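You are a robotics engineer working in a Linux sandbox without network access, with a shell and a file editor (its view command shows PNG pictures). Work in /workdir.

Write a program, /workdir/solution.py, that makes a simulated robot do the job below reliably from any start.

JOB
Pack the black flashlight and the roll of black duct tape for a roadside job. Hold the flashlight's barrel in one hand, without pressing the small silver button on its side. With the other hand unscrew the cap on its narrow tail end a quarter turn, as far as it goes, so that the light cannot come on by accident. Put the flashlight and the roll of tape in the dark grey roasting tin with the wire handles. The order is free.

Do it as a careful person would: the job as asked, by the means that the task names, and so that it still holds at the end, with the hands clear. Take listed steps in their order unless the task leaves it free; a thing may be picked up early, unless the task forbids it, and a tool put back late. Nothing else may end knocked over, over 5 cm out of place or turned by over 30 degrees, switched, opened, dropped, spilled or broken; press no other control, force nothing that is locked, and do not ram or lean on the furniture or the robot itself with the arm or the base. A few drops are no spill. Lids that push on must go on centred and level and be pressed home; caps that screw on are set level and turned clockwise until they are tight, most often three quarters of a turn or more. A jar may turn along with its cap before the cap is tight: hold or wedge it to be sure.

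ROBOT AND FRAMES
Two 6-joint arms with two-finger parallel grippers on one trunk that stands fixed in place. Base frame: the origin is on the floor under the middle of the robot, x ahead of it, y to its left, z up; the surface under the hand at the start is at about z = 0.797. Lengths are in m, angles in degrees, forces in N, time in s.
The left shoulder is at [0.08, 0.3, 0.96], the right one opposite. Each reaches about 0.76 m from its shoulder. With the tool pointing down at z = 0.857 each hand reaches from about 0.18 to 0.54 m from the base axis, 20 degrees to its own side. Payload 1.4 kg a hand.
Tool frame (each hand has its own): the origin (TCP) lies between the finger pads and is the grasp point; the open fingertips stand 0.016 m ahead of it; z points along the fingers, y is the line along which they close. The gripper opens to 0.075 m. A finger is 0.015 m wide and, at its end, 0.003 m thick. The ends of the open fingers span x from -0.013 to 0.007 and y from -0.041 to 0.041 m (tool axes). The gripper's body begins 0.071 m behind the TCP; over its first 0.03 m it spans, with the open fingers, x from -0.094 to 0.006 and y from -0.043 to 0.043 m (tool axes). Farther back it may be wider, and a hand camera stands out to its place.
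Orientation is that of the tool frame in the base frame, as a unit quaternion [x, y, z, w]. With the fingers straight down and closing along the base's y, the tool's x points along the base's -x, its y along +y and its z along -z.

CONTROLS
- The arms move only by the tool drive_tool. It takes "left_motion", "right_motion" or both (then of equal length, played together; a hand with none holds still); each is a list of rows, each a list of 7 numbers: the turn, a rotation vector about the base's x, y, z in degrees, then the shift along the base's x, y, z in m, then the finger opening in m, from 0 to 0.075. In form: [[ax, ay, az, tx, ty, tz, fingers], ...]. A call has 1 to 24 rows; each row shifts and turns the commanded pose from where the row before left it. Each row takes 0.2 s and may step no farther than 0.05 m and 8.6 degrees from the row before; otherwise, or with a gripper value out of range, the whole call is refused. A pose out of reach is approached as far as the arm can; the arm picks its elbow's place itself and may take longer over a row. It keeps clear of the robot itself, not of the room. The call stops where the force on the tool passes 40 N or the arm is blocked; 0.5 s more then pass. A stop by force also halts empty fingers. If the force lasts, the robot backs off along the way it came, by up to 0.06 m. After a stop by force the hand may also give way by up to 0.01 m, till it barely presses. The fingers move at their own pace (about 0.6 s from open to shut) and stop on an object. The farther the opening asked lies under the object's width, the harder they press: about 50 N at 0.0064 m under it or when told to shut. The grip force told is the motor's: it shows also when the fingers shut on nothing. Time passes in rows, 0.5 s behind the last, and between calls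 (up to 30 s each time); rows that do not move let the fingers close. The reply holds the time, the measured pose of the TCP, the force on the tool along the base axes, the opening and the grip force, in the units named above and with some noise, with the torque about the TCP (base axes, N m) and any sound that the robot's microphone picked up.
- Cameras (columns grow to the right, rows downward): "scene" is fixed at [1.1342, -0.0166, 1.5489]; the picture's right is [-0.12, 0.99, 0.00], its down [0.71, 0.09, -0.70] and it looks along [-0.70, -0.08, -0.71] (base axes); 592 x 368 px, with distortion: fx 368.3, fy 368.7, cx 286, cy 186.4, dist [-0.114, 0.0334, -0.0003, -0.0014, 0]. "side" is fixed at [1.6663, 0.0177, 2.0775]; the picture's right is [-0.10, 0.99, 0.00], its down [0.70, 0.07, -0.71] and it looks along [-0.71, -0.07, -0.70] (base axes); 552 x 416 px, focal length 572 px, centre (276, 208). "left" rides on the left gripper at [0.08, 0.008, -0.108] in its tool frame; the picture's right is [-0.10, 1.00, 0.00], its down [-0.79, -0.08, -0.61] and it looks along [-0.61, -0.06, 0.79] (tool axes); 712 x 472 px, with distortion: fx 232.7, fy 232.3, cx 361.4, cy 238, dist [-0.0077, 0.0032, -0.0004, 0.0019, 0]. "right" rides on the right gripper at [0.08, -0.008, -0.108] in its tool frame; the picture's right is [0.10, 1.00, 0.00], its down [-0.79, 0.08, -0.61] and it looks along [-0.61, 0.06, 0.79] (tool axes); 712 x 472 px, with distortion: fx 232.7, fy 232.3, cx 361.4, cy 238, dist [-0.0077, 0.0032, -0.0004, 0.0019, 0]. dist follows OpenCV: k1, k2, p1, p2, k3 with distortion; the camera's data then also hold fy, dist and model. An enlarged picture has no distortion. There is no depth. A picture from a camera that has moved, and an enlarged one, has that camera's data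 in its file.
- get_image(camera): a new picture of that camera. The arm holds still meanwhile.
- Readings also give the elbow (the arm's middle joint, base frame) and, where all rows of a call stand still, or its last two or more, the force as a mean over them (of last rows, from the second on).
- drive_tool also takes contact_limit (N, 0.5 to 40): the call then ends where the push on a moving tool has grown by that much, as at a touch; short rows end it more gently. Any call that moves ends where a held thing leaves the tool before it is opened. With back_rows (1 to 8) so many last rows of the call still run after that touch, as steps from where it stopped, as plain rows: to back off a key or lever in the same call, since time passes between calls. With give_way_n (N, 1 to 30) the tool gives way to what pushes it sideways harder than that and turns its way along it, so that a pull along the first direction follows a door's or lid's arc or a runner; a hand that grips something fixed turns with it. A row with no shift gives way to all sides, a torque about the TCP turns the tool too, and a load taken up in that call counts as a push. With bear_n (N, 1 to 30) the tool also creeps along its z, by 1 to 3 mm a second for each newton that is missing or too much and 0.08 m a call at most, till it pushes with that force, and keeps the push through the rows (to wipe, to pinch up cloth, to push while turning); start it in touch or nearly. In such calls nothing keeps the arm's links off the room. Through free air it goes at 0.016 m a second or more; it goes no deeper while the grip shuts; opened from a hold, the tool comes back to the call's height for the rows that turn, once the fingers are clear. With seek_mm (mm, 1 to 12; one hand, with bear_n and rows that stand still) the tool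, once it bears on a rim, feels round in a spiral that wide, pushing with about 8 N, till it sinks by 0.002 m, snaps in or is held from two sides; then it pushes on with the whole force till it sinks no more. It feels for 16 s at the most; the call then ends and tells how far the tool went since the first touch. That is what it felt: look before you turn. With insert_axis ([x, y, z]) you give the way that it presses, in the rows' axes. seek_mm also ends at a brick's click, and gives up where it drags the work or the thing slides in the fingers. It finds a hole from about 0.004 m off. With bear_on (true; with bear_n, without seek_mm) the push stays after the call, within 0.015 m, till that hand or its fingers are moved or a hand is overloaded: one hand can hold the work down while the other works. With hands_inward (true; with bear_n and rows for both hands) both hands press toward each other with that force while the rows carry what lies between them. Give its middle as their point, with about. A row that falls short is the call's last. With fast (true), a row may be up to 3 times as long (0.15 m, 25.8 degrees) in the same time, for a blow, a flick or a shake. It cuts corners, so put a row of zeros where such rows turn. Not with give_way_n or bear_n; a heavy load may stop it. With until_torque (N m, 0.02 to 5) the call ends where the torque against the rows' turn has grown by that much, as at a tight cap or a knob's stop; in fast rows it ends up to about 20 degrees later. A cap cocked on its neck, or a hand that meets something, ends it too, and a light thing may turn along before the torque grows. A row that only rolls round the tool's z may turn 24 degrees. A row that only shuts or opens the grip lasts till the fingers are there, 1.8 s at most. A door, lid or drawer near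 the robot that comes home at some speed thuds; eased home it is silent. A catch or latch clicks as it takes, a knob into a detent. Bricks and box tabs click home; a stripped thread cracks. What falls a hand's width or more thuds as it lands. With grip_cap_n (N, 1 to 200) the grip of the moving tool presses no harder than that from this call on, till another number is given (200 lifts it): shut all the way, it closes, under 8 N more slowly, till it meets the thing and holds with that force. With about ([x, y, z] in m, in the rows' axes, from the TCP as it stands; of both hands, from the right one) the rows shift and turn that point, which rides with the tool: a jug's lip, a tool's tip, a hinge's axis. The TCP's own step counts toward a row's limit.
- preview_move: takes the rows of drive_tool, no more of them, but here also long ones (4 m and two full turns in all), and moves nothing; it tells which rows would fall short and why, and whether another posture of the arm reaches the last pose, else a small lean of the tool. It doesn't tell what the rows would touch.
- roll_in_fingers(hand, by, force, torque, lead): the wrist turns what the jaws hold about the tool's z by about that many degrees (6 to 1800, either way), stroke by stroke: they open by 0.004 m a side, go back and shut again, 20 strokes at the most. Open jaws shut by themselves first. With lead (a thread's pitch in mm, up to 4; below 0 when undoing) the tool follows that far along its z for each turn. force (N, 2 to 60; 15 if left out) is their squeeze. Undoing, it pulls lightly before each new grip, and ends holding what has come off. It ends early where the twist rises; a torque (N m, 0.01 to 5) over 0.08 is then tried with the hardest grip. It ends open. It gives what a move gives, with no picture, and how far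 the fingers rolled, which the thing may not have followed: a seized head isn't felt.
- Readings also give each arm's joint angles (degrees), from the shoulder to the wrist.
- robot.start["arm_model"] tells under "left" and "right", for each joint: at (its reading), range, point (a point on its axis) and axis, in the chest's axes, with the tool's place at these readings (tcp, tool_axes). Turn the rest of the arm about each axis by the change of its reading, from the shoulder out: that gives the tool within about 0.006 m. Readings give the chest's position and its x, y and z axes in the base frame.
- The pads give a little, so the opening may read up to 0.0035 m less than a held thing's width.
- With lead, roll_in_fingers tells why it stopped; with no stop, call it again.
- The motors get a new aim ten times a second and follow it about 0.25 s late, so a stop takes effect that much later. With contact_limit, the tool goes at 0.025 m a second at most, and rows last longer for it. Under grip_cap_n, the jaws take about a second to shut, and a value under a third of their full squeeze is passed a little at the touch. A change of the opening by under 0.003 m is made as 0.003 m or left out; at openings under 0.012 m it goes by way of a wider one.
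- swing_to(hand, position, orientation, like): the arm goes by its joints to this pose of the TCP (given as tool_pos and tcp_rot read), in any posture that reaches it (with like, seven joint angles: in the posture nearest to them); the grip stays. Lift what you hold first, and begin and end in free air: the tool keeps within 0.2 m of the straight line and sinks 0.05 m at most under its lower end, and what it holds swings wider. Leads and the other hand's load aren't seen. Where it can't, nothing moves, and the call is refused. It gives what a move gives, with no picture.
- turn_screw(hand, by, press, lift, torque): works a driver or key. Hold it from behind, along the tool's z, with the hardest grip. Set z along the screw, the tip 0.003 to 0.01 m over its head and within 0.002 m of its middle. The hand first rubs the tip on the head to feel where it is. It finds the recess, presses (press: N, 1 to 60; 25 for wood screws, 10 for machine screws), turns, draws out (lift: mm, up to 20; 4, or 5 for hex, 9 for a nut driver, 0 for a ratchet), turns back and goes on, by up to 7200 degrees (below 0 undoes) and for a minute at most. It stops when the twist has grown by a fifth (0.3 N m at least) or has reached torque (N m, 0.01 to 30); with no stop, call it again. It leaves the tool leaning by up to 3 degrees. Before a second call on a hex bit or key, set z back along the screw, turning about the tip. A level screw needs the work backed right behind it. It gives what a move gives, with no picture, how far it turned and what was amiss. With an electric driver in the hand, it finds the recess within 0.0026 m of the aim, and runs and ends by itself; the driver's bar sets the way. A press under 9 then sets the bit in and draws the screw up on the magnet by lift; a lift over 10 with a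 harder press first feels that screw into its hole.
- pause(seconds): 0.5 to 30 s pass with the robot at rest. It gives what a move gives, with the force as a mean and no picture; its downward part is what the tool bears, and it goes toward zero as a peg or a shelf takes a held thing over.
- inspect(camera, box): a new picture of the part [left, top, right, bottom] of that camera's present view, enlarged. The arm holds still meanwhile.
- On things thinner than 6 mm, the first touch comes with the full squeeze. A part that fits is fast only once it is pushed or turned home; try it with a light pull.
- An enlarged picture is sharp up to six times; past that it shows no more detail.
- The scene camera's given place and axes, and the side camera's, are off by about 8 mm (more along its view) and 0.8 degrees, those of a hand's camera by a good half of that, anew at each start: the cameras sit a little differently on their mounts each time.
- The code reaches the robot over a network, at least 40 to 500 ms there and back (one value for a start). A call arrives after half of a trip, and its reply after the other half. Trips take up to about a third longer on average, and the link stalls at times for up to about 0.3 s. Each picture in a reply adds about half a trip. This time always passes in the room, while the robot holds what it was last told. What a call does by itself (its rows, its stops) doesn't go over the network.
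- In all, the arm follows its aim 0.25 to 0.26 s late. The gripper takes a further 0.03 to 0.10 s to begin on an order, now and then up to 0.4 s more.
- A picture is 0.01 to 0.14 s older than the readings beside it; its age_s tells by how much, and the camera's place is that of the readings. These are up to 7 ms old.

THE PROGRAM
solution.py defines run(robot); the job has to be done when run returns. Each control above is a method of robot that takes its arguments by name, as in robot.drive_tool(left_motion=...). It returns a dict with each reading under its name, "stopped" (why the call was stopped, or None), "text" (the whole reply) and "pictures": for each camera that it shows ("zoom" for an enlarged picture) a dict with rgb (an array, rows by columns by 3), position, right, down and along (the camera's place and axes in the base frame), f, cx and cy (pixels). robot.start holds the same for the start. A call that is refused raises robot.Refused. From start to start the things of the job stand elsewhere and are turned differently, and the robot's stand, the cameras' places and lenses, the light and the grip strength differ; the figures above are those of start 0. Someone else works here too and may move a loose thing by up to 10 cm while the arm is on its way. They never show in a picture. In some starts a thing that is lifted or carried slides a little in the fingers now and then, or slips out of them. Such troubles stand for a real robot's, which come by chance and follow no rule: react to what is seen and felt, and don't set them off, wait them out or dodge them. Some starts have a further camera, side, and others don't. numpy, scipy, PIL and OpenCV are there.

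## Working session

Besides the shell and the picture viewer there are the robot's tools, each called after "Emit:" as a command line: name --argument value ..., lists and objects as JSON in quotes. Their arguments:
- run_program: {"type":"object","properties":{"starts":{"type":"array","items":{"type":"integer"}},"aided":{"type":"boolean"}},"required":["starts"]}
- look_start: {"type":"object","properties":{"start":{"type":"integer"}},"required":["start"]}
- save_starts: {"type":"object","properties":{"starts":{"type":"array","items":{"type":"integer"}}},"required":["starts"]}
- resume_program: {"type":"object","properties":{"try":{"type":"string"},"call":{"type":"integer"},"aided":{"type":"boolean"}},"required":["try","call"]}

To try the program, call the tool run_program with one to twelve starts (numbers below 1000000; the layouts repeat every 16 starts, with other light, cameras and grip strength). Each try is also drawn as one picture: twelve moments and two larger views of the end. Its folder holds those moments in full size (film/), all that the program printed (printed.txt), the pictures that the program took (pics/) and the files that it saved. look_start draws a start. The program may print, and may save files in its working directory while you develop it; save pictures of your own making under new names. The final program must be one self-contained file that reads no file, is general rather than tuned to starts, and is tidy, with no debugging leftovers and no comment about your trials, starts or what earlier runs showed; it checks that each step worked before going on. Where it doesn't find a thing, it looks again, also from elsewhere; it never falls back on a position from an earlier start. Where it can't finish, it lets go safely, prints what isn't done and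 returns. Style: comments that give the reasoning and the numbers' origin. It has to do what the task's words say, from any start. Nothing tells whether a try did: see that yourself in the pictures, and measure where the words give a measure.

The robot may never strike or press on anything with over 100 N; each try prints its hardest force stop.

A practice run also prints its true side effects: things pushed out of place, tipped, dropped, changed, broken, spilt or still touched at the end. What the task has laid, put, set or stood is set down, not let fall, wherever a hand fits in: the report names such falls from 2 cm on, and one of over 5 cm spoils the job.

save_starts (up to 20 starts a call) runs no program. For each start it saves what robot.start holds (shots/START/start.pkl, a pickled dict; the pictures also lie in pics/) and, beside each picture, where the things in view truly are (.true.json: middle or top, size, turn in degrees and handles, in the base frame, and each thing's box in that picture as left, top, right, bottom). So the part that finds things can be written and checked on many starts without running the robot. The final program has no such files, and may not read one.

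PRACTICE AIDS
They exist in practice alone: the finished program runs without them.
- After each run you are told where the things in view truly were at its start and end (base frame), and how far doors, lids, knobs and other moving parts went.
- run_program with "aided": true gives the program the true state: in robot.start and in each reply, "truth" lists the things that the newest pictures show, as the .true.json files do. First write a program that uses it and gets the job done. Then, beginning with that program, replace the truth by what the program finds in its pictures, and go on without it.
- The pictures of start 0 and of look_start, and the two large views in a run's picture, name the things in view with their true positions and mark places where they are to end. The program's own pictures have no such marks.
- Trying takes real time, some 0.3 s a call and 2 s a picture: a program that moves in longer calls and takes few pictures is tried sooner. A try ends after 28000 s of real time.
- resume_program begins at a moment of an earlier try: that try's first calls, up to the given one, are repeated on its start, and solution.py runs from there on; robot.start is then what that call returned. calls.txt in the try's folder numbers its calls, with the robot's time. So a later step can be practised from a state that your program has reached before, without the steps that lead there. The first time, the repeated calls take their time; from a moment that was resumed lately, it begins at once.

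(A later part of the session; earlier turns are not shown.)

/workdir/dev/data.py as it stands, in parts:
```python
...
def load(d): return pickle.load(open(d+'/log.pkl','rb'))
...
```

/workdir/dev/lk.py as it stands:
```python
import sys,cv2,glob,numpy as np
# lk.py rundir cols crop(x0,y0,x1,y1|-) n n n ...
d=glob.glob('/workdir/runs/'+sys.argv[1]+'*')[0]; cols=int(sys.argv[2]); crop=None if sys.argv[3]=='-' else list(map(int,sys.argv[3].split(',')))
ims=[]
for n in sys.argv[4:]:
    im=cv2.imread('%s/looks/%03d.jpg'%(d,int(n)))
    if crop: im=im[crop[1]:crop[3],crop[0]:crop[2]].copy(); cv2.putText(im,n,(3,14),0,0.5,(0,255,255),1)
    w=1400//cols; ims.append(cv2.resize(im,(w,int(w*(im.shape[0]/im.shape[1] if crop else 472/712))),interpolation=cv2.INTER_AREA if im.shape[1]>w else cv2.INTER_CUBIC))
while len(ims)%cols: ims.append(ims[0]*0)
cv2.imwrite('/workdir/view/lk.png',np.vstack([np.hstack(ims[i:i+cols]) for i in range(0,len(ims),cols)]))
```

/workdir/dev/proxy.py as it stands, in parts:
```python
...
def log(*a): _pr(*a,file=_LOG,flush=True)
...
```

Emit:
run_program --starts '[3,1,5,8]' --aided true

```text
start 3: the program ran to its end; ended at 581 s after 384 calls; force stops 0; side effects: none; picture: runs/017_start3/film.png
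truly, at the start (base frame, m): flashlight middle [0.522, 0.188, 0.814], turned 45.0 degrees; lockout tail cap middle [0.466, 0.244, 0.81], turned to -0.0 degrees (shut 0.0, open 90.0); roasting tin middle [0.504, -0.13, 0.822], turned 93.0 degrees; duct tape roll middle [0.72, 0.1, 0.824], turned -90.0 degrees; near left captive bolt middle [0.792, -0.277, 0.847], slid to -0.0 (shut 0.0, open 0.01); near second captive bolt middle [0.784, -0.418, 0.842], slid to -0.0 (shut 0.0, open 0.01); steel parts dish middle [0.79, 0.41, 0.818], turned -90.0 degrees; port gasket middle [0.831, -0.338, 0.869], turned -90.0 degrees
truly, at the end (base frame, m): flashlight middle [0.517, -0.101, 0.818], turned -123.0 degrees; lockout tail cap middle [0.451, -0.056, 0.814], turned to 90.0 degrees (shut 0.0, open 90.0); roasting tin middle [0.505, -0.131, 0.822], turned 93.0 degrees; duct tape roll middle [0.498, -0.185, 0.825], turned -177.0 degrees
truly, parts that move: lockout tail cap turns from 0 (shut) to 90 (open) degrees: -0 at the start, -0 to 90 on the way, 90 at the end; near left captive bolt slides from 0 (shut) to 10 (open) mm: -0 at the start, -0 to -0 on the way, -0 at the end; near second captive bolt slides from 0 (shut) to 10 (open) mm: -0 at the start, -0 to -0 on the way, -0 at the end; flashlight button slides from 0 (shut) to 2 (open) mm: -0 at the start, -0 to -0 on the way, -0 at the end; pliers handle turns from 0 (shut) to 22 (open) degrees: -0 at the start, -0 to -0 on the way, -0 at the end; swivel drive turns from -10 (shut) to 115 (open) degrees: 0 at the start, 0 to 0 on the way, 0 at the end; far left captive bolt slides from 0 (shut) to 10 (open) mm: -0 at the start, -0 to -0 on the way, -0 at the end
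Setback (unscrew the cap): the flashlight slipped out of the fingers.
Setback (unscrew the cap): the right hand's camera does not show the cap.
Setback (unscrew the cap): the right hand's camera does not show the cap.
Setback (unscrew the cap): the right hand's camera does not show the cap.
Setback (put the tape in the tin): the tape slipped out of the fingers.
The cap is at its stop, and the flashlight and the tape are in the tin.

start 1: the program ran to its end; ended at 502 s after 403 calls; force stops 0; side effects: none; picture: runs/017_start1/film.png
truly, at the start (base frame, m): flashlight middle [0.472, 0.038, 0.814], turned 45.0 degrees; lockout tail cap middle [0.416, 0.094, 0.81], turned to 0.0 degrees (shut 0.0, open 90.0); roasting tin middle [0.448, -0.249, 0.822], turned 93.0 degrees; duct tape roll middle [0.739, 0.024, 0.824], turned -24.0 degrees; flashlight button middle [0.485, 0.025, 0.831], slid to -0.0 (shut 0.0, open 0.002); steel parts dish middle [0.74, 0.26, 0.818], turned -90.0 degrees; near left captive bolt middle [0.742, -0.427, 0.847], slid to -0.0 (shut 0.0, open 0.01); trim clip tool middle [0.786, -0.152, 0.813], turned -90.0 degrees; sponge middle [0.71, 0.48, 0.813]; universal joint middle [0.805, -0.372, 0.807], turned 57.0 degrees; pliers handle middle [0.811, -0.316, 0.805], turned to -0.0 degrees (shut 0.0, open 22.0); hose pliers middle [0.822, -0.298, 0.805], turned -90.0 degrees; port gasket middle [0.781, -0.488, 0.869], turned -90.0 degrees; near second captive bolt middle [0.734, -0.568, 0.842], slid to -0.0 (shut 0.0, open 0.01); swivel drive middle [0.814, -0.386, 0.807], turned to 0.0 degrees (shut -10.0, open 115.0); rail bolt middle [0.77, -0.547, 0.853], turned -90.0 degrees
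truly, at the end (base frame, m): flashlight middle [0.525, -0.322, 0.818], turned 62.0 degrees; lockout tail cap middle [0.454, -0.284, 0.814], turned to 87.7 degrees (shut 0.0, open 90.0); roasting tin middle [0.486, -0.264, 0.822], turned 106.0 degrees; duct tape roll middle [0.5, 0.02, 0.821], turned -32.0 degrees; flashlight button middle [0.54, -0.33, 0.835], slid to -0.0 (shut 0.0, open 0.002); near second captive bolt middle [0.734, -0.568, 0.842], slid to -0.0 (shut 0.0, open 0.01); sponge middle [0.71, 0.48, 0.813]
truly, parts that move: lockout tail cap turns from 0 (shut) to 90 (open) degrees: 0 at the start, 0 to 90 on the way, 87.7 at the end; flashlight button slides from 0 (shut) to 2 (open) mm: -0 at the start, -0 to 1.5 on the way, -0 at the end; near left captive bolt slides from 0 (shut) to 10 (open) mm: -0 at the start, -0 to -0 on the way, -0 at the end; pliers handle turns from 0 (shut) to 22 (open) degrees: -0 at the start, -0 to -0 on the way, -0 at the end; near second captive bolt slides from 0 (shut) to 10 (open) mm: -0 at the start, -0 to -0 on the way, -0 at the end; swivel drive turns from -10 (shut) to 115 (open) degrees: 0 at the start, 0 to 0 on the way, 0 at the end; far left captive bolt slides from 0 (shut) to 10 (open) mm: -0 at the start, -0 to -0 on the way, -0 at the end
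Setback (put the tape in the tin): the tape did not come to rest where it should.
Setback (put the tape in the tin): the tape did not come to rest where it should.
Setback (put the tape in the tin): the tape did not come to rest where it should.
Setback (put the tape in the tin): the tape did not come to rest where it should.
Setback (put the tape in the tin): the tape did not come to rest where it should.
Setback (put the tape in the tin): the tape did not come to rest where it should.
Setback (put the tape in the tin): the tape did not come to rest where it should.
Setback (put the tape in the tin): the tape did not come to rest where it should.
Not done: put the tape in the tin.

start 5: the program ran to its end; ended at 586 s after 340 calls; force stops 0; side effects: none; picture: runs/017_start5/film.png
truly, at the start (base frame, m): flashlight middle [0.472, 0.138, 0.814], turned 45.0 degrees; lockout tail cap middle [0.416, 0.194, 0.81], turned to -0.0 degrees (shut 0.0, open 90.0); roasting tin middle [0.436, -0.179, 0.822], turned -99.0 degrees; duct tape roll middle [0.708, 0.12, 0.824], turned -179.0 degrees; flashlight button middle [0.485, 0.125, 0.831], slid to -0.0 (shut 0.0, open 0.002); near left captive bolt middle [0.742, -0.327, 0.847], slid to -0.0 (shut 0.0, open 0.01); steel parts dish middle [0.74, 0.36, 0.818], turned -90.0 degrees; port gasket middle [0.781, -0.388, 0.869], turned -90.0 degrees; rail bolt middle [0.77, -0.447, 0.853], turned -90.0 degrees; trim clip tool middle [0.786, -0.052, 0.813], turned -90.0 degrees; universal joint middle [0.805, -0.272, 0.807], turned 57.0 degrees; swivel drive middle [0.814, -0.286, 0.807], turned to 0.0 degrees (shut -10.0, open 115.0); sponge middle [0.71, 0.58, 0.813]; pliers handle middle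 [0.811, -0.216, 0.805], turned to -0.0 degrees (shut 0.0, open 22.0); hose pliers middle [0.822, -0.198, 0.805], turned -90.0 degrees; port gasket middle [0.834, -0.338, 0.869], turned -90.0 degrees
truly, at the end (base frame, m): flashlight middle [0.456, -0.141, 0.818], turned 41.0 degrees; lockout tail cap middle [0.403, -0.08, 0.814], turned to 90.0 degrees (shut 0.0, open 90.0); roasting tin middle [0.436, -0.179, 0.822], turned -99.0 degrees; duct tape roll middle [0.415, -0.242, 0.825], turned 23.0 degrees; sponge middle [0.71, 0.58, 0.813]; near second captive bolt middle [0.734, -0.468, 0.842], slid to -0.0 (shut 0.0, open 0.01); flashlight button middle [0.467, -0.154, 0.835], slid to -0.0 (shut 0.0, open 0.002); near third captive bolt middle [0.75, -0.57, 0.842], slid to -0.0 (shut 0.0, open 0.01)
truly, parts that move: lockout tail cap turns from 0 (shut) to 90 (open) degrees: -0 at the start, -0 to 90 on the way, 90 at the end; flashlight button slides from 0 (shut) to 2 (open) mm: -0 at the start, -0 to -0 on the way, -0 at the end; near left captive bolt slides from 0 (shut) to 10 (open) mm: -0 at the start, -0 to -0 on the way, -0 at the end; swivel drive turns from -10 (shut) to 115 (open) degrees: 0 at the start, 0 to 0 on the way, 0 at the end; pliers handle turns from 0 (shut) to 22 (open) degrees: -0 at the start, -0 to -0 on the way, -0 at the end; near third captive bolt slides from 0 (shut) to 10 (open) mm: -0 at the start, -0 to -0 on the way, -0 at the end; near second captive bolt slides from 0 (shut) to 10 (open) mm: -0 at the start, -0 to -0 on the way, -0 at the end; far left captive bolt slides from 0 (shut) to 10 (open) mm: -0 at the start, -0 to -0 on the way, -0 at the end
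Setback (put the tape in the tin): the tape did not come to rest where it should.
Setback (put the flashlight in the tin): no hand can take the flashlight where it has to go.
Setback (put the flashlight in the tin): no hand can take the flashlight where it has to go.
Setback (put the flashlight in the tin): no hand can take the flashlight where it has to go.
Setback (put the flashlight in the tin): no hand can take the flashlight where it has to go.
Setback (put the flashlight in the tin): no hand can take the flashlight where it has to go.
Setback (put the flashlight in the tin): no hand can take the flashlight where it has to go.
Setback (put the flashlight in the tin): no hand can take the flashlight where it has to go.
Not done: put the flashlight in the tin.

start 8: the program ran to its end; ended at 339 s after 243 calls; force stops 0; side effects: none; picture: runs/017_start8/film.png
truly, at the start (base frame, m): flashlight middle [0.472, 0.238, 0.814], turned 45.0 degrees; lockout tail cap middle [0.416, 0.294, 0.81], turned to 0.0 degrees (shut 0.0, open 90.0); roasting tin middle [0.485, -0.194, 0.822], turned 103.0 degrees; duct tape roll middle [0.728, 0.222, 0.824], turned -87.0 degrees; near second captive bolt middle [0.734, -0.368, 0.842], slid to -0.0 (shut 0.0, open 0.01); near left captive bolt middle [0.742, -0.227, 0.847], slid to -0.0 (shut 0.0, open 0.01); rail bolt middle [0.77, -0.347, 0.853], turned -90.0 degrees; port gasket middle [0.781, -0.288, 0.869], turned -90.0 degrees; steel parts dish middle [0.74, 0.46, 0.818], turned -90.0 degrees; near third captive bolt middle [0.75, -0.47, 0.842], slid to -0.0 (shut 0.0, open 0.01); port gasket middle [0.797, -0.392, 0.869], turned -90.0 degrees; rail bolt middle [0.785, -0.455, 0.853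], turned -90.0 degrees; universal joint middle [0.805, -0.172, 0.807], turned 57.0 degrees; intake manifold middle [0.823, -0.378, 0.835], turned -90.0 degrees; swivel drive middle [0.814, -0.186, 0.807], turned to 0.0 degrees (shut -10.0, open 115.0); port gasket middle [0.834, -0.238, 0.869], turned -90.0 degrees
truly, at the end (base frame, m): flashlight middle [0.486, -0.157, 0.818], turned 62.0 degrees; lockout tail cap middle [0.415, -0.12, 0.814], turned to 89.5 degrees (shut 0.0, open 90.0); roasting tin middle [0.484, -0.197, 0.822], turned 103.0 degrees; duct tape roll middle [0.476, -0.242, 0.825], turned -137.0 degrees
truly, parts that move: lockout tail cap turns from 0 (shut) to 90 (open) degrees: 0 at the start, 0 to 90 on the way, 89.5 at the end; near second captive bolt slides from 0 (shut) to 10 (open) mm: -0 at the start, -0 to -0 on the way, -0 at the end; near left captive bolt slides from 0 (shut) to 10 (open) mm: -0 at the start, -0 to -0 on the way, -0 at the end; near third captive bolt slides from 0 (shut) to 10 (open) mm: -0 at the start, -0 to -0 on the way, -0 at the end; swivel drive turns from -10 (shut) to 115 (open) degrees: 0 at the start, 0 to 0 on the way, 0 at the end; flashlight button slides from 0 (shut) to 2 (open) mm: -0 at the start, -0 to -0 on the way, -0 at the end; pliers handle turns from 0 (shut) to 22 (open) degrees: -0 at the start, -0 to -0 on the way, -0 at the end; far left captive bolt slides from 0 (shut) to 10 (open) mm: -0 at the start, -0 to -0 on the way, -0 at the end
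The cap is at its stop, and the flashlight and the tape are in the tin.
```

```bash
cd /workdir; grep -v '^  #' runs/017_start1/log.txt | cut -c1-165 | awk '/== pack flashlight/{f=1} f' | grep -v '^  track.*tape.*tilt' | head -70
```

```text
== pack flashlight #61
-- route flashlight 0.61 left held relay ('held', array([-25.9,  -0.1,  -1.3]), array([  0., -10.,   1.]))
== lay left  #61
  track #63 flashlight q=0.77 0.2s p[499  59 859] h45 t1 off[-0.2 -0.2  0.1] rot[ 0.  -0.2  0.3] true[499  58 858] cap90.0
== release left #72
  track #76 flashlight q=0.97 0.3s p[497  67 813] h45 t3 off[-1.3  5.9 -0.5] rot[-0.  -0.2  0.2] true[500  58 814] cap90.0
-- route flashlight 0.88 right pick direct None
== pick right flashlight  #76
  track #81 flashlight q=0.93 0.3s p[500  59 817] h47 t3 off[ 3.1 -7.5  2.9] rot[-0.1 -0.7  2.3] true[500  58 814] cap90.0
  track #85 flashlight q=0.90 0.3s p[500  55 818] h47 t3 off[-0.7 -4.1  1.6] rot[-0.1 -0.4 -0.4] true[500  58 814] cap90.0
  track #90 flashlight q=0.83 0.3s p[498  55 817] h47 t3 off[-1.5 -0.5 -1. ] rot[0.1 0.4 0. ] true[500  58 814] cap90.0
  track #100 flashlight q=0.88 0.1s p[498  55 854] h49 t0 off[-0.2  0.9 -1.3] rot[0.  3.  1.8] true[500  58 850] cap90.0
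-- route flashlight 0.88 right held direct ('held', array([-25.4,   0. ,   0.6]), array([ -0., -25.,  -1.]))
== lay right #100
  track #104 flashlight q=0.90 0.2s p[ 457 -309  900] h-38 t3 off[ 1.3 -1.5 -1.8] rot[ 0.  -0.2 -0.5] true[ 459 -310  903] cap90.0
  track #104 tin q=0.93 0.1s p[ 449 -251  848] h93 t0 off[ 1.3 -5.7  0.8] rot[ 0.1  0.1 -0.1] true[ 448 -249  822] y93
== release right #119
  track #122 tin q=0.91 0.1s p[ 450 -256  840] h93 t2 off[ 1.2 -4.9 -6.9] rot[ 1.5  1.5 -0.5] true[ 448 -249  822] y93
  track #122 flashlight q=0.60 0.2s p[ 460 -314  811] h-37 t2 off[0.5 2.9 3.1] rot[ 0.2  3.3 -0. ] true[ 462 -311  818] cap89.9
== survey  #122
== pack tape #122
-- route tape -2.67 left pick direct None
== haul #122
-- route tape 0.79 right pick direct None
== pick right tape  #158
-- route tape 0.84 right held direct ('held', array([-39.9,  24. , -15.4]), array([ 19., -34.,  56.]))
== lay right #181
  track #185 tin q=0.65 0.1s p[ 445 -244  842] h94 t1 off[-4.7 11.8 -5.2] rot[0.1 1.2 1. ] true[ 448 -249  822] y93
  find #185 tin q=0.83 0.3s p[ 478 -164  816] h3 t4 true[ 448 -249  822] y93
  track #185 flashlight q=0.14 0.1s p[ 425 -174  789] h-123 t6 off[5.7 2.4 3.2] rot[-0.  -0.1  3.8] true[ 462 -311  818] cap89.9
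  track #187 tin q=0.60 0.1s p[ 468 -181  836] h2 t1 off[-10.1 -16.5 -11.3] rot[-0.9 -0.8 -0.8] true[ 448 -249  822] y93
  find #187 tin q=0.53 0.5s p[ 437 -242  842] h94 t1 true[ 448 -249  822] y93
  track #187 flashlight q=0.07 0.1s p[ 405 -188  804] h-123 t2 off[-6.7  3.7  2.6] rot[0.  0.9 4.7] true[ 462 -311  818] cap89.9
  track #189 tin q=0.65 0.1s p[ 468 -188  832] h3 t2 off[  0.2  -6.9 -15.4] rot[ 2.3 -0.1  0.9] true[ 448 -249  822] y93
  find #189 tin q=0.64 0.4s p[ 466 -183  832] h4 t2 true[ 448 -249  822] y93
  track #189 flashlight q=0.13 0.1s p[ 406 -202  803] h-130 t2 off[-6.1 -4.6  4.8] rot[-0.  -0.5 -3.4] true[ 462 -311  818] cap89.9
== recover #199
== survey  #199
  find #204 tin q=0.95 3.7s p[ 439 -255  853] h93 t0 true[ 448 -249  822] y93
  Ztrack #205 tin q=0.97 0.1s p[ 443 -253  857] h93 t1 off[4.1 2.  3.7] rot[-0.1  0.5  0.6] true[ 448 -249  822] y93
== pack tape #205
-- route tape 0.84 right held direct ('held', array([-39.7,  24.3, -15.5]), array([ 19., -34.,  56.]))
== lay right #205
  track #209 tin q=0.91 0.1s p[ 454 -243  838] h-86 t2 off[ 6.8  2.2 -8.7] rot[-1.1 -1.1  0.1] true[ 448 -249  822] y93
  track #209 flashlight q=0.14 0.1s p[ 433 -199  800] h144 t3 off[ -9.1 -11.7  -4.2] rot[-0.  -0.   0.2] true[ 462 -311  818] cap89.9
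== recover #221
== survey  #221
  find #229 tin q=0.51 1.0s p[ 624 -375  857] h141 t1 true[ 448 -249  822] y93
  track #230 tin q=0.51 0.2s p[ 627 -378  855] h140 t2 off[ 2.9 -3.5 -2.1] rot[-0.6  0.5 -0.9] true[ 448 -249  822] y93
  Ztrack #231 tin q=0.48 0.2s p[ 513 -258  869] h137 t5 off[1.8 5.8 6.1] rot[ 1.  -0.8  0.9] true[ 448 -249  822] y93
  Ztrack #232 tin q=0.59 0.2s p[ 564 -292  882] h136 t3 off[-9.2 31.  16.5] rot[-0.9 -0.5 -2.9] true[ 448 -249  822] y93
  Ztrack #233 tin q=0.53 0.2s p[ 554 -284  881] h139 t1 off[ 3.4 28.7 24.8] rot[-0.6 -1.9 -3.1] true[ 448 -249  822] y93
  find #236 tin q=0.61 3.9s p[ 428 -198  842] h92 t4 true[ 448 -249  822] y93
  Ztrack #237 tin q=0.79 0.2s p[ 431 -220  838] h93 t5 off[  2.7 -22.7  -3.7] rot[-0.3 -2.   1.3] true[ 448 -249  822] y93
  track #238 tin q=0.65 0.1s p[652 -20 868] h88 t5 off[-2.8  0.1  2.2] rot[ 0.9 -0.5  0.1] true[ 448 -249  822] y93
  Ztrack #239 tin q=0.45 0.2s p[ 378 -148  858] h179 t6 off[ 5.4 -2.7 -0.1] rot[ 0.8 -2.5 -1.1] true[ 448 -249  822] y93
== pack tape #239
-- route tape 0.84 right held direct ('held', array([-39.9,  24.1, -15.4]), array([ 20., -34.,  55.]))
== lay right #239
  track #245 tin q=0.83 0.1s p[ 452 -249  842] h-87 t2 off[ 20.7 -28.6  -4.9] rot[-1.1 -1.2 -0.4] true[ 448 -249  822] y93
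  track #245 flashlight q=0.17 0.1s p[ 428 -207  803] h136 t4 off[-11.8 -13.7  -5.1] rot[-0.  -1.  -6.4] true[ 470 -311  818] cap89.8
  track #247 tin q=0.85 0.1s p[ 454 -243  839] h-87 t2 off[ 2.9  6.1 -7.7] rot[-0.9 -1.7  0.1] true[ 448 -249  822] y93
  track #247 flashlight q=0.17 0.1s p[ 432 -201  801] h140 t3 off[-10.8 -13.8  -3.6] rot[-0.  -0.5 -2.8] true[ 470 -311  818] cap89.8
== recover #257
== survey  #257
  find #263 tin q=0.91 3.3s p[ 439 -255  853] h93 t0 true[ 448 -249  822] y93
  Ztrack #264 tin q=0.96 0.1s p[ 443 -253  856] h93 t1 off[4.  1.8 3.6] rot[-0.1  0.5  0.6] true[ 448 -249  822] y93
== pack tape #264
-- route tape 0.84 right held direct ('held', array([-40.6,  22.9, -15.3]), array([ 20., -32.,  56.]))
== lay right #264
```

```bash
cd /workdir && python3 dev/lk.py 017_start1 3 - 104 122 185 209 245 205; grep -v '^  #' runs/017_start5/log.txt | cut -c1-165 | awk '/== pack flashlight/{f=1} f' | grep -v '^  track.*tape.*tilt' | head -52
```

```text
== pack flashlight #68
-- route flashlight 0.60 left held relay ('held', array([-22.3,  -0.1,  -3.4]), array([ 1., -4., -0.]))
== lay left  #68
  track #71 flashlight q=0.80 0.2s p[462 120 860] h-90 t3 off[ 0.  -0.6  0.2] rot[-0.  -1.1  0.1] true[463 126 853] cap90.0
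== release left #82
  track #86 flashlight q=0.93 0.3s p[465 118 819] h-90 t4 off[ 3.8 -2.2  5.1] rot[ 0.1 -1.4 -0.1] true[462 125 814] cap90.0
-- route flashlight 0.86 left pick direct None
== pick left flashlight  #86
  track #90 flashlight q=0.93 0.3s p[466 119 819] h-90 t4 off[1.  0.7 4.9] rot[ 0.  -1.7 -0.1] true[462 125 814] cap90.0
  track #94 flashlight q=0.91 0.3s p[463 123 819] h-90 t4 off[-2.3  4.1 -0. ] rot[-0.  -0.1 -0.1] true[462 125 814] cap90.0
  track #98 flashlight q=0.80 0.3s p[462 123 815] h-91 t1 off[-1.6  0.3 -3.9] rot[ 0.   2.7 -0.4] true[462 125 814] cap90.0
  track #108 flashlight q=0.95 0.2s p[466 123 853] h-91 t1 off[-0.3 -0.   1.1] rot[ 0.   0.7 -0.2] true[466 124 850] cap90.0
-- route flashlight 0.88 left held direct ('held', array([-25.5,   0.1,   1.9]), array([  2., -25.,   0.]))
== lay left #108
  track #112 flashlight q=0.93 0.2s p[ 456 -118  893] h-49 t2 off[ 0.3 -0.4 -0.3] rot[-0.  -0.3 -0. ] true[ 462 -108  883] cap90.0
  track #112 tin q=0.74 0.2s p[ 442 -152  868] h82 t7 off[-0.5 18.7 20.7] rot[-3.7  6.5  1.2] true[ 436 -179  822] y-99
  track #114 flashlight q=0.95 0.2s p[ 453 -101  894] h-48 t2 off[ 0.1 -0.2 -0.1] rot[-0.  0.  0.] true[459 -92 884] cap90.0
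  track #114 tin q=0.78 0.1s p[ 436 -200  864] h82 t6 off[ -5.7 -47.8  17.2] rot[-5.1  2.2  0.2] true[ 436 -179  822] y-99
  track #117 flashlight q=0.95 0.2s p[ 450 -146  902] h-48 t4 off[ 0.3 -0.2 -0.4] rot[-0.  -0.3 -0. ] true[ 458 -134  892] cap90.0
  track #117 tin q=0.89 0.1s p[ 432 -205  863] h82 t3 off[-3.6 -4.9 16.3] rot[-2.6  0.5 -0.4] true[ 436 -179  822] y-99
== release left #130
  track #134 tin q=0.93 0.1s p[ 432 -207  857] h82 t4 off[-0.2 -2.5 10.5] rot[-3.2  3.   0.1] true[ 436 -179  822] y-99
  track #134 flashlight q=0.56 0.3s p[ 447 -156  821] h-47 t7 off[-2.6  1.8 -1.3] rot[-0.  -0.1  0.6] true[ 456 -141  818] cap90.0
== survey  #134
== pack tape #134
-- route tape -0.92 left pick direct None
== haul #134
-- route tape 0.60 left pick relay None
== pick left tape  #155
-- route tape 0.61 left held relay ('held', array([-43.3,  18.8, -11.2]), array([ -11.,   -8., -104.]))
== lay left  #174
== release left #188
-- route tape 0.89 right pick direct None
== pick right tape  #191
-- route tape 0.90 right held direct ('held', array([-42.8,  19.7, -14.5]), array([ 13., -19.,  58.]))
== lay right #214
  track #218 tin q=0.63 0.1s p[ 433 -202  840] h81 t1 off[ 0.7  5.9 -7.3] rot[ 0.  -0.9 -0.8] true[ 436 -179  822] y-99
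  find #218 tin q=0.51 0.4s p[ 441 -183  846] h81 t1 true[ 436 -179  822] y-99
  track #218 flashlight q=0.27 0.3s p[ 459 -142  810] h-49 t2 off[12.5  5.9  2.6] rot[-0.  -0.5 -1.1] true[ 456 -141  818] cap90.0
== recover #228
== survey  #228
  find #233 tin q=0.92 3.0s p[ 409 -187  842] h80 t0 true[ 436 -179  822] y-99
  Ztrack #234 tin q=0.89 0.1s p[ 410 -185  842] h81 t2 off[0.2 1.4 0.1] rot[ 1.2 -0.1  0.2] true[ 436 -179  822] y-99
== pack tape #234
-- route tape 0.90 right held direct ('held', array([-42.9,  19.8, -14.1]), array([ 13., -19.,  58.]))
== lay right #234
  track #236 tin q=0.66 0.1s p[ 433 -187  840] h81 t1 off[ 9.4 -8.4 -7.2] rot[-0.1 -0.8  0.7] true[ 436 -179  822] y-99
  find #236 tin q=0.53 0.3s p[ 434 -206  845] h81 t1 true[ 436 -179  822] y-99
  track #236 flashlight q=0.39 0.3s p[ 447 -128  804] h-50 t2 off[ 0.9  4.8 -3.7] rot[ 0.1  0.1 -2.3] true[ 456 -141  818] cap90.0
== release right #251
  track #255 tin q=0.94 0.1s p[ 443 -189  840] h81 t2 off[10.9 -1.9 -7.4] rot[-1.2 -1.1 -0.2] true[ 436 -179  822] y-99
  track #255 flashlight q=0.32 0.3s p[ 452 -128  801] h-51 t3 off[-6.2  6.9 -6.3] rot[ 0.   0.2 -2.3] true[ 456 -141  818] cap90.0
```

View /workdir/view/lk.png

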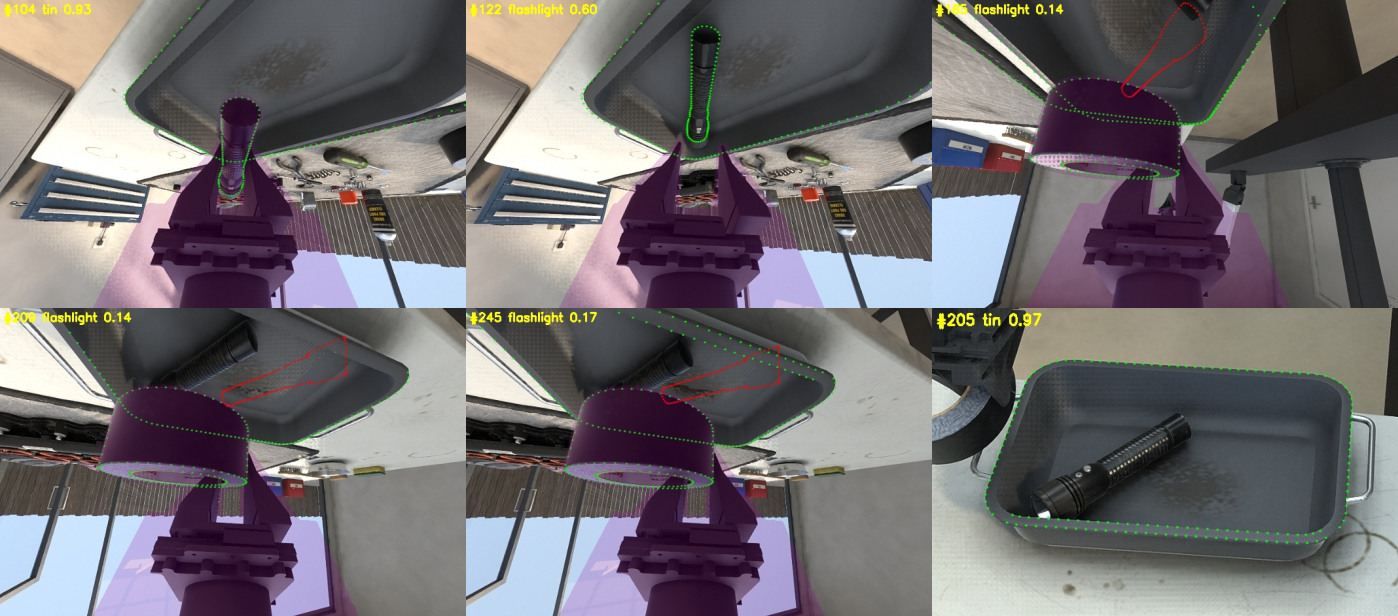

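```bash
cd /workdir && grep -v '^  #' runs/017_start5/log.txt | cut -c1-150 | awk '/#255 flashlight/{f=1} f' | head -14; echo; grep -v '^  #' runs/017_start3/log.txt | cut -c1-165 | sed -n '1,75p' | grep -v '^== survey'
```

```text
  track #255 flashlight q=0.32 0.3s p[ 452 -128  801] h-51 t3 off[-6.2  6.9 -6.3] rot[ 0.   0.2 -2.3] true[ 456 -141  818] cap90.0
  track #255 tape q=0.93 0.0s p[ 419 -240  851] h-143 t2 off[-7.8  2.2 12.3] rot[ 0.7 -0.   0.4] true[ 415 -242  825] tilt0
  find #257 tin q=0.92 3.0s p[ 409 -187  842] h80 t0 true[ 436 -179  822] y-99
  Ztrack #258 tin q=0.89 0.1s p[ 410 -186  842] h81 t2 off[0.4 1.4 0.5] rot[ 1.2 -0.1  0.1] true[ 436 -179  822] y-99
  find #257 flashlight q=0.77 5.3s p[815 202 815] h-2 t2 true[ 456 -141  818] cap90.0
  Ztrack #259 flashlight q=0.76 0.2s p[826 200 819] h-3 t2 off[11.2 -1.8  3.4] rot[-0.   0.  -0.6] true[ 456 -141  818] cap90.0
  Ztrack #260 flashlight q=0.63 0.2s p[ 629 -654  814] h-92 t2 off[ -1.1 -23.1  -3. ] rot[ 0.  -0.   0.2] true[ 456 -141  818] cap90.0
  Ztrack #261 flashlight q=0.44 0.2s p[626  90 810] h-93 t2 off[-0.5 -1.9 -2.8] rot[-0.  -0.   0.7] true[ 456 -141  818] cap90.0
  find #257 tape q=0.66 0.4s p[ 402 -243  859] h1 t0 true[ 415 -242  825] tilt0
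  Ztrack #262 tape q=0.93 0.0s p[ 412 -240  869] h-0 t1 off[10.2  2.3 10.3] rot[-0.3  0.3 -1.2] true[ 415 -242  825] tilt0
== survey  #262
== pack flashlight #262
-- route flashlight -4.85 left pick relay None
== recover #262

  find #6 tin q=0.87 3.3s p[ 505 -137  851] h94 t0 true[ 504 -130  822] y93
  Ztrack #7 tin q=0.84 0.1s p[ 506 -135  853] h93 t0 off[0.6 2.4 1.6] rot[ 0.   0.1 -0.1] true[ 504 -130  822] y93
  find #6 flashlight q=0.96 5.7s p[521 184 820] h-45 t2 true[522 188 814] cap-0.0
  Ztrack #8 flashlight q=0.96 0.1s p[524 189 827] h-45 t2 off[3.6 5.8 7.4] rot[-0.   0.   0.3] true[522 188 814] cap-0.0
  find #6 tape q=0.84 0.3s p[720  99 856] h0 t1 true[720 100 824] tilt0
  Ztrack #9 tape q=0.94 0.0s p[720 100 857] h1 t1 off[-0.3  1.3  0.9] rot[-0.3 -0.   0.7] true[720 100 824] tilt0
  track #0 flashlight q=0.31 0.3s p[531 194 815] h-42 t3 off[6.8 4.7 1.7] rot[ 0.  -0.2  3.6] true[522 188 814] cap-0.0
  track #0 tin q=0.69 0.2s p[ 501 -129  841] h94 t3 off[-4.6  5.8 -6.5] rot[ 2.9 -0.6  0.7] true[ 504 -130  822] y93
== unscrew #9
-- route flashlight 0.99 left pick direct None
== pick left flashlight  #9
  track #12 flashlight q=0.95 0.3s p[526 182 818] h-43 t5 off[  5.9 -13.    4.1] rot[ 0.2 -2.3  2. ] true[522 188 814] cap-0.0
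  track #14 flashlight q=0.93 0.3s p[523 183 817] h-43 t6 off[-2.6  1.2 -1.3] rot[ 0.  -1.1  0.2] true[522 188 814] cap-0.0
  track #18 flashlight q=0.91 0.3s p[521 185 817] h-43 t6 off[-1.5  1.4  0.4] rot[-0.1 -0.  -0.1] true[522 188 814] cap-0.0
== recover #28
  find #31 tin q=0.86 2.8s p[ 505 -137  851] h94 t0 true[ 504 -130  822] y93
  Ztrack #32 tin q=0.85 0.1s p[ 505 -135  853] h93 t0 off[0.7 2.6 1.7] rot[ 0.   0.1 -0.2] true[ 504 -130  822] y93
  find #31 flashlight q=0.96 4.9s p[546 219 819] h-37 t2 true[549 225 814] cap0.0
  Ztrack #33 flashlight q=0.96 0.2s p[549 224 824] h-37 t2 off[2.5 4.4 5.4] rot[ 0. -0. -0.] true[549 225 814] cap0.0
  find #31 tape q=0.83 0.3s p[720  99 857] h0 t0 true[720 100 824] tilt0
  Ztrack #34 tape q=0.94 0.0s p[720 100 857] h3 t1 off[-0.3  1.2  0.7] rot[-0.3  0.   2.7] true[720 100 824] tilt0
== unscrew #34
-- route flashlight 0.96 left pick direct None
== pick left flashlight  #34
  track #37 flashlight q=0.95 0.3s p[553 220 819] h-35 t5 off[ 9.1 -9.6  5.2] rot[ 0.2 -2.5  2. ] true[549 225 814] cap0.0
  track #42 flashlight q=0.90 0.3s p[550 222 819] h-35 t5 off[-2.9  2.   0.1] rot[-0.1 -0.5  0. ] true[549 225 814] cap0.0
  track #46 flashlight q=0.83 0.3s p[550 224 819] h-35 t6 off[-0.9  1.5 -0.4] rot[-0.1 -0.5  0. ] true[549 225 814] cap0.0
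  track #58 flashlight q=0.98 0.2s p[548 225 857] h-36 t1 off[-3.1  1.1 -3.1] rot[-0.   5.1 -1.4] true[550 224 855] cap0.0
-- route flashlight 0.86 left held direct ('held', array([-21.9,   0.3,   0.6]), array([  0., -12.,   1.]))
  track #61 flashlight q=0.95 0.2s p[427 175 905] h60 t53 off[-0.3 -0.1  0.2] rot[-0.   1.1 -0.1] true[427 176 898] cap0.0
  track #65 flashlight q=0.70 0.3s p[412 179 915] h50 t55 off[-15.5   3.5  10. ] rot[ 0.1  1.7 -5.9] true[427 176 899] cap0.0
  track #66 flashlight q=0.79 0.1s p[417 169 916] h59 t50 off[ 5.2 -9.6  0.6] rot[ 0.1 -5.   3.9] true[427 176 899] cap0.0
== recover #66
  find #72 tin q=0.90 3.3s p[ 505 -131  845] h94 t1 true[ 504 -130  822] y93
  Ztrack #73 tin q=0.91 0.2s p[ 505 -130  846] h94 t1 off[0.2 0.4 0.5] rot[-0.1  0.1  0. ] true[ 504 -130  822] y93
  find #72 tape q=0.45 0.4s p[ 869 -350  849] h2 t1 true[720 100 824] tilt0
  Ztrack #74 tape q=0.56 0.1s p[ 860 -343  856] h6 t2 off[-9.5  7.7  7.1] rot[ 2.2 -0.3  4.1] true[720 100 824] tilt0
  Ztrack #75 tape q=0.62 0.1s p[ 847 -344  861] h5 t4 off[2.8 0.7 0.7] rot[1.  0.5 5.9] true[720 100 824] tilt0
  find #72 tape q=0.32 3.7s p[699  87 863] h97 t7 true[720 100 824] tilt0
  find #77 tape q=0.91 0.2s p[721 104 846] h3 t1 true[720 100 824] tilt0
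  Ztrack #78 tape q=0.97 0.1s p[720 105 848] h3 t0 off[-1.   0.3  1.2] rot[-0.1  0.7  0. ] true[720 100 824] tilt0
== unscrew #78
-- route flashlight 0.78 left held direct ('held', array([-21.5,   0.1,   0.2]), array([  0., -13.,   1.]))
  track #80 flashlight q=0.95 0.2s p[427 176 906] h60 t53 off[-0.1  0.  -0.1] rot[-0. -0.  0.] true[427 177 899] cap0.0
  track #84 flashlight q=0.73 0.3s p[413 180 914] h50 t55 off[-13.7   4.    8.2] rot[ 0.   1.8 -6. ] true[427 177 899] cap0.0
  track #85 flashlight q=0.77 0.1s p[418 169 915] h58 t50 off[  4.7 -10.6   1. ] rot[ 0.1 -4.5  4. ] true[427 177 899] cap0.0
== recover #85
  find #93 tin q=0.87 2.8s p[ 505 -137  851] h94 t0 true[ 504 -130  822] y93
  Ztrack #94 tin q=0.85 0.1s p[ 505 -135  853] h93 t0 off[0.6 2.4 1.6] rot[ 0.   0.1 -0.1] true[ 504 -130  822] y93
  find #93 tape q=0.84 0.3s p[720  98 856] h0 t0 true[720 100 824] tilt0
  Ztrack #95 tape q=0.94 0.0s p[720 100 857] h3 t1 off[-0.3  1.4  1. ] rot[-0.3 -0.   2.8] true[720 100 824] tilt0
== unscrew #95
-- route flashlight 0.78 left held direct ('held', array([-21.6,  -0. ,   0.3]), array([  0., -13.,   1.]))
  track #98 flashlight q=0.89 0.2s p[427 177 907] h62 t50 off[-0.4  2.8  1.9] rot[ 0.  -1.7  0.6] true[428 177 898] cap0.0
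  track #102 flashlight q=0.73 0.2s p[416 182 908] h53 t53 off[-10.7   5.5   1. ] rot[ 0.1  2.8 -5.8] true[428 177 898] cap0.0
  track #103 flashlight q=0.78 0.1s p[420 170 912] h60 t50 off[  3.6 -12.    4.2] rot[-0.  -3.6  4.2] true[428 177 898] cap0.0
== recover #103
  find #110 tin q=0.86 2.6s p[ 505 -137  851] h94 t0 true[ 504 -130  822] y93
  Ztrack #111 tin q=0.85 0.1s p[ 506 -134  853] h93 t0 off[0.7 2.6 1.8] rot[-0.   0.1 -0.1] true[ 504 -130  822] y93
  find #110 tape q=0.83 0.3s p[720  99 856] h0 t0 true[720 100 824] tilt0
  Ztrack #112 tape q=0.94 0.0s p[720 100 857] h1 t1 off[-0.2  1.2  0.8] rot[-0.3 -0.1  1.2] true[720 100 824] tilt0
== unscrew #112
-- route flashlight 0.90 left held direct ('held', array([-21.7,  -0.4,  -2.4]), array([  0., -11.,   0.]))
  track #115 flashlight q=0.92 0.1s p[429 173 907] h59 t55 off[-0.6 -0.7 -0.4] rot[-0.   3.1  0.3] true[430 172 897] cap-0.0
  track #119 flashlight q=0.75 0.2s p[421 169 910] h61 t53 off[-7.8 -3.8  3.2] rot[-0.  -1.7  0.3] true[430 172 897] cap-0.0
  track #120 flashlight q=0.90 0.1s p[421 170 910] h61 t53 off[ 0.3  0.2 -0.1] rot[-0.  -0.2 -0.1] true[430 172 897] cap-0.0
  track #122 flashlight q=0.97 0.1s p[421 170 910] h61 t53 off[-0.7  0.2 -0.4] rot[0. 0. 0.] true[430 172 897] cap-0.0
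  track #125 flashlight q=0.97 0.1s p[421 171 909] h60 t53 off[ 0.4  0.8 -0.7] rot[-0.  -0.  -0.3] true[430 172 897] cap-0.0
  track #128 flashlight q=1.00 0.1s p[423 172 907] h60 t53 off[ 1.9  1.2 -1.9] rot[ 0.   0.1 -0.2] true[430 172 897] cap-0.0
== twist #131
```

```bash
cd /workdir && python3 dev/lk.py 017_start3 3 220,60,520,280 65 66 119 && cp view/lk.png view/b.png && python3 dev/lk.py 017_start5 3 - 259 260 262 && python3 -c "
import cv2,numpy as np
cv2.imwrite('view/lk.png',np.vstack([cv2.imread('view/b.png'),cv2.imread('view/lk.png')]))"; python3 - <<'EOF'
import pickle,glob,numpy as np
for d in sorted(glob.glob('/workdir/shots/*'),key=lambda s:int(s.split('/')[-1])):
    s=pickle.load(open(d+'/start.pkl','rb')); P=s['pictures']
    print(d.split('/')[-1],*['%s(%.2f,%.2f,%.2f f%d %dpx)'%(c[:2],*P[c]['position'],P[c]['f'],P[c]['rgb'].shape[1]) for c in('scene','side') if c in P],end=' | ')
EOF
```

```text
0 sc(1.13,-0.02,1.55 f368 592px) si(1.67,0.02,2.08 f571 552px) | 1 sc(1.14,-0.06,1.52 f365 592px) si(1.51,0.37,2.13 f571 552px) | 2 sc(1.29,-0.03,1.45 f458 592px) si(0.87,-0.78,1.45 f409 552px) | 3 sc(0.82,0.56,1.46 f435 592px) si(1.14,-0.08,1.46 f493 552px) | 4 sc(1.80,0.03,1.92 f469 592px) si(0.97,0.18,1.66 f452 552px) | 5 sc(1.08,-0.10,1.52 f387 592px) si(1.40,0.70,2.02 f571 552px) | 6 sc(1.06,-0.01,1.61 f392 592px) si(1.47,0.43,2.16 f571 552px) | 7 sc(0.94,0.21,1.64 f390 592px) si(0.67,0.68,1.90 f571 552px) | 8 sc(0.93,0.34,1.62 f337 592px) si(1.30,-0.11,1.88 f571 552px) | 9 sc(1.08,0.02,1.62 f361 592px) si(0.57,-0.57,1.61 f426 552px) | 10 sc(1.21,0.13,1.38 f400 592px) si(1.63,0.77,1.74 f571 552px) | 11 sc(0.90,0.48,1.55 f369 592px) si(1.10,-0.42,1.44 f506 552px) | 12 sc(0.90,0.48,1.52 f403 592px) si(0.98,-0.39,1.52 f472 552px) | 13 sc(0.98,-0.57,1.54 f374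 592px) si(1.66,0.39,2.01 f571 552px) | 14 sc(0.78,-0.42,1.63 f428 592px) si(1.21,0.11,1.92 f571 552px) | 15 sc(1.09,0.23,1.60 f368 592px) si(0.59,-0.82,1.47 f418 552px) | 32 sc(1.15,0.19,1.47 f375 592px) si(0.87,-0.45,1.64 f387 552px) | 33 sc(1.16,0.10,1.48 f380 592px) si(1.00,0.77,1.68 f571 552px) | 34 sc(1.30,-0.20,1.42 f469 592px) si(1.09,-0.85,1.81 f552 552px) | 35 sc(1.06,-0.26,1.50 f429 592px) si(0.95,0.42,1.50 f486 552px) | 36 sc(1.03,-0.03,1.66 f424 592px) si(0.09,-0.54,1.67 f485 552px) | 37 sc(0.90,-0.26,1.64 f392 592px) si(1.25,0.21,1.82 f571 552px) | 38 sc(0.82,0.40,1.64 f370 592px) si(1.23,-0.27,1.90 f571 552px) | 39 sc(0.95,-0.43,1.58 f384 592px) si(0.92,0.53,1.39 f570 552px) | 40 sc(1.71,-0.31,2.00 f469 592px) si(1.28,0.47,1.75 f571 552px) | 41 sc(1.03,0.05,1.65 f350 592px) si(1.49,0.11,2.25 f571 552px) | 42 sc(1.00,0.35,1.52 f356 592px) si(1.04,-0.34,1.52 f506 552px) | 43 sc(1.41,-0.34,1.71 f469 592px) si(0.87,0.35,1.66 f410 552px) | 44 sc(0.96,0.20,1.64 f371 592px) si(1.16,0.69,2.23 f571 552px) | 45 sc(1.53,0.48,2.10 f469 592px) si(1.16,-0.02,1.55 f451 552px) | 46 sc(1.07,-0.27,1.52 f432 592px) si(0.99,0.40,1.52 f450 552px) | 47 sc(0.92,-0.69,1.49 f338 592px) si(1.15,0.33,1.97 f571 552px) | 48 sc(0.94,0.40,1.56 f370 592px) si(1.26,-0.05,1.91 f571 552px) | 49 sc(0.71,0.59,1.47 f444 592px) si(1.71,0.54,1.80 f571 552px) | 50 sc(0.26,-0.69,1.61 f399 592px) si(1.07,-0.65,1.44 f426 552px) | 51 sc(1.19,0.05,1.38 f415 592px) si(0.88,-0.76,1.77 f571 552px) | 
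```

View /workdir/view/lk.png

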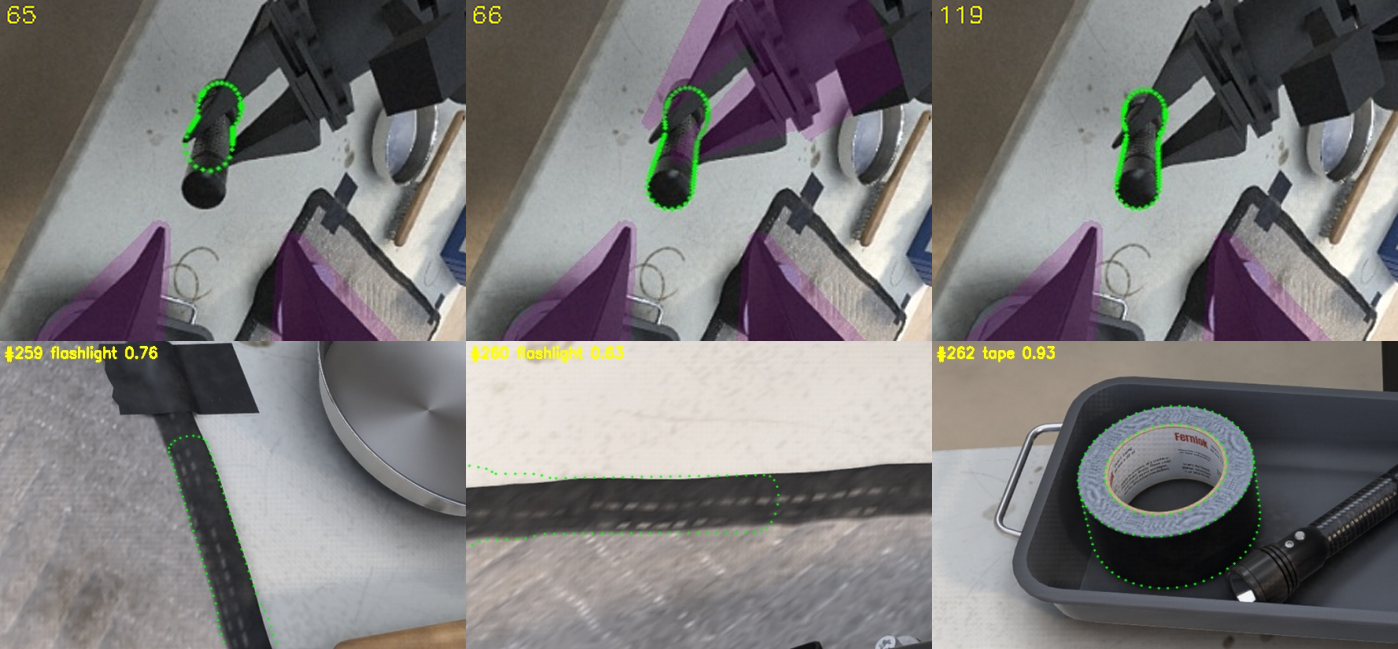

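```bash
cd /workdir && cat > dev/t16.py <<'EOF'
import re,glob,sys,numpy as np
for d in sys.argv[1:]:
  for f in sorted(glob.glob('/workdir/runs/'+d+'*/log.txt')):
    z={}; seq=[]; tag=''
    def flush():
        global seq
        if len(seq)>5 and tag.startswith('== lay'): print(f.split('/')[-2][4:],tag[3:22],' '.join('%d/%.0f'%s for s in seq))
        seq=[]
    for l in open(f):
        m=re.match(r'  #(\d+) \d+s (\w) (\d+)x d\[\s*(\S+)\s+(\S+)\s+(\S+)\s*\] r\[([^\]]*)\] -> \[\s*(\S+)\s+(\S+)\s+(\S+)\s*\]',l)
        if l.startswith('=='): flush(); tag=l.strip()
        if not m: continue
        a=m[2]; zz=float(m[10])
        if m[3]=='1' and int(m[6])<0 and m[7].split()==['0']*3 and a in z: seq.append((-int(m[6]),z[a]-zz))
        else: flush()
        z[a]=zz
EOF
python3 dev/t16.py 017_start3 017_start5 017_start8 016_start13 | cut -c1-170; python3 dev/t16.py 017_start1 | head -5 | cut -c1-170
```

```text
start3 lay left  #147 12/6 12/8 10/10 5/6 4/0 4/0 4/0
start3 lay left #186 2/4 12/7 12/9 12/3 12/13 12/12 12/11 8/1 8/3 6/2 5/1 5/0 5/0 5/0
start3 lay left  #255 4/-1 5/0 4/3 12/8 12/14 12/11 6/6 4/3 4/1 4/3 4/0 4/0 4/0
start3 lay left  #316 4/2 2/3 12/10 12/12 9/9 5/3 4/4 4/0 4/0 4/0
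start3 lay right #350 5/3 12/9 12/9 12/9 12/12 12/8 12/13 7/8 4/2 4/4 4/1 4/0 4/0
start5 lay left  #68 12/6 12/6 12/8 9/10 4/3 4/0 4/0
start5 lay left #108 2/4 12/17 12/21 12/7 9/5 7/12 4/0 4/3 4/2 4/0 4/0
start5 lay left  #174 3/2 12/11 12/12 11/11 6/6 4/1 4/2 4/1 4/0
start5 lay right #214 12/8 12/8 12/10 12/4 12/4 12/4 12/2
start5 lay right #234 12/8 12/7 12/10 12/14 12/12 12/12 8/8 5/0 4/0 4/0 4/0 4/0
start8 lay left  #65 4/3 12/8 12/11 11/11 5/5 4/2 4/0 4/1
start8 lay right #104 2/0 12/3 12/13 12/12 12/11 12/14 12/11 12/13 6/6 4/-0 4/0 4/0
start8 lay left  #169 4/3 12/7 12/10 12/12 7/8 4/3 4/3 4/2 4/0 4/0
start8 lay right #208 12/7 12/14 12/11 12/12 12/12 12/12 12/13 6/0 5/1 5/1 4/1 4/0
start13 lay left  #74 4/5 12/9 12/14 9/7 5/4 4/0 4/0
start13 lay right #111 2/2 12/7 12/8 12/13 12/12 12/12 10/10 5/5 4/3 4/0 4/2 4/2 4/2
start13 lay right #195 12/9 12/13 12/11 12/13 12/12 10/10 5/5 4/3 4/3 4/1 4/0 4/1
start1 lay left  #61 12/12 12/13 9/6 6/10 4/0 4/0 4/0
start1 lay right #100 3/1 12/8 12/13 12/12 12/12 12/13 12/11 6/6 4/3 4/2 4/0 4/2 4/0
start1 lay right #181 4/5 12/7 12/14 12/7 12/1 12/1 12/1
start1 lay right #205 12/7 12/13 12/10 12/12 12/10 12/3 12/3 12/1 12/-1
start1 lay right #239 12/5 12/13 12/12 12/12 12/3 12/3 12/3 12/1
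```

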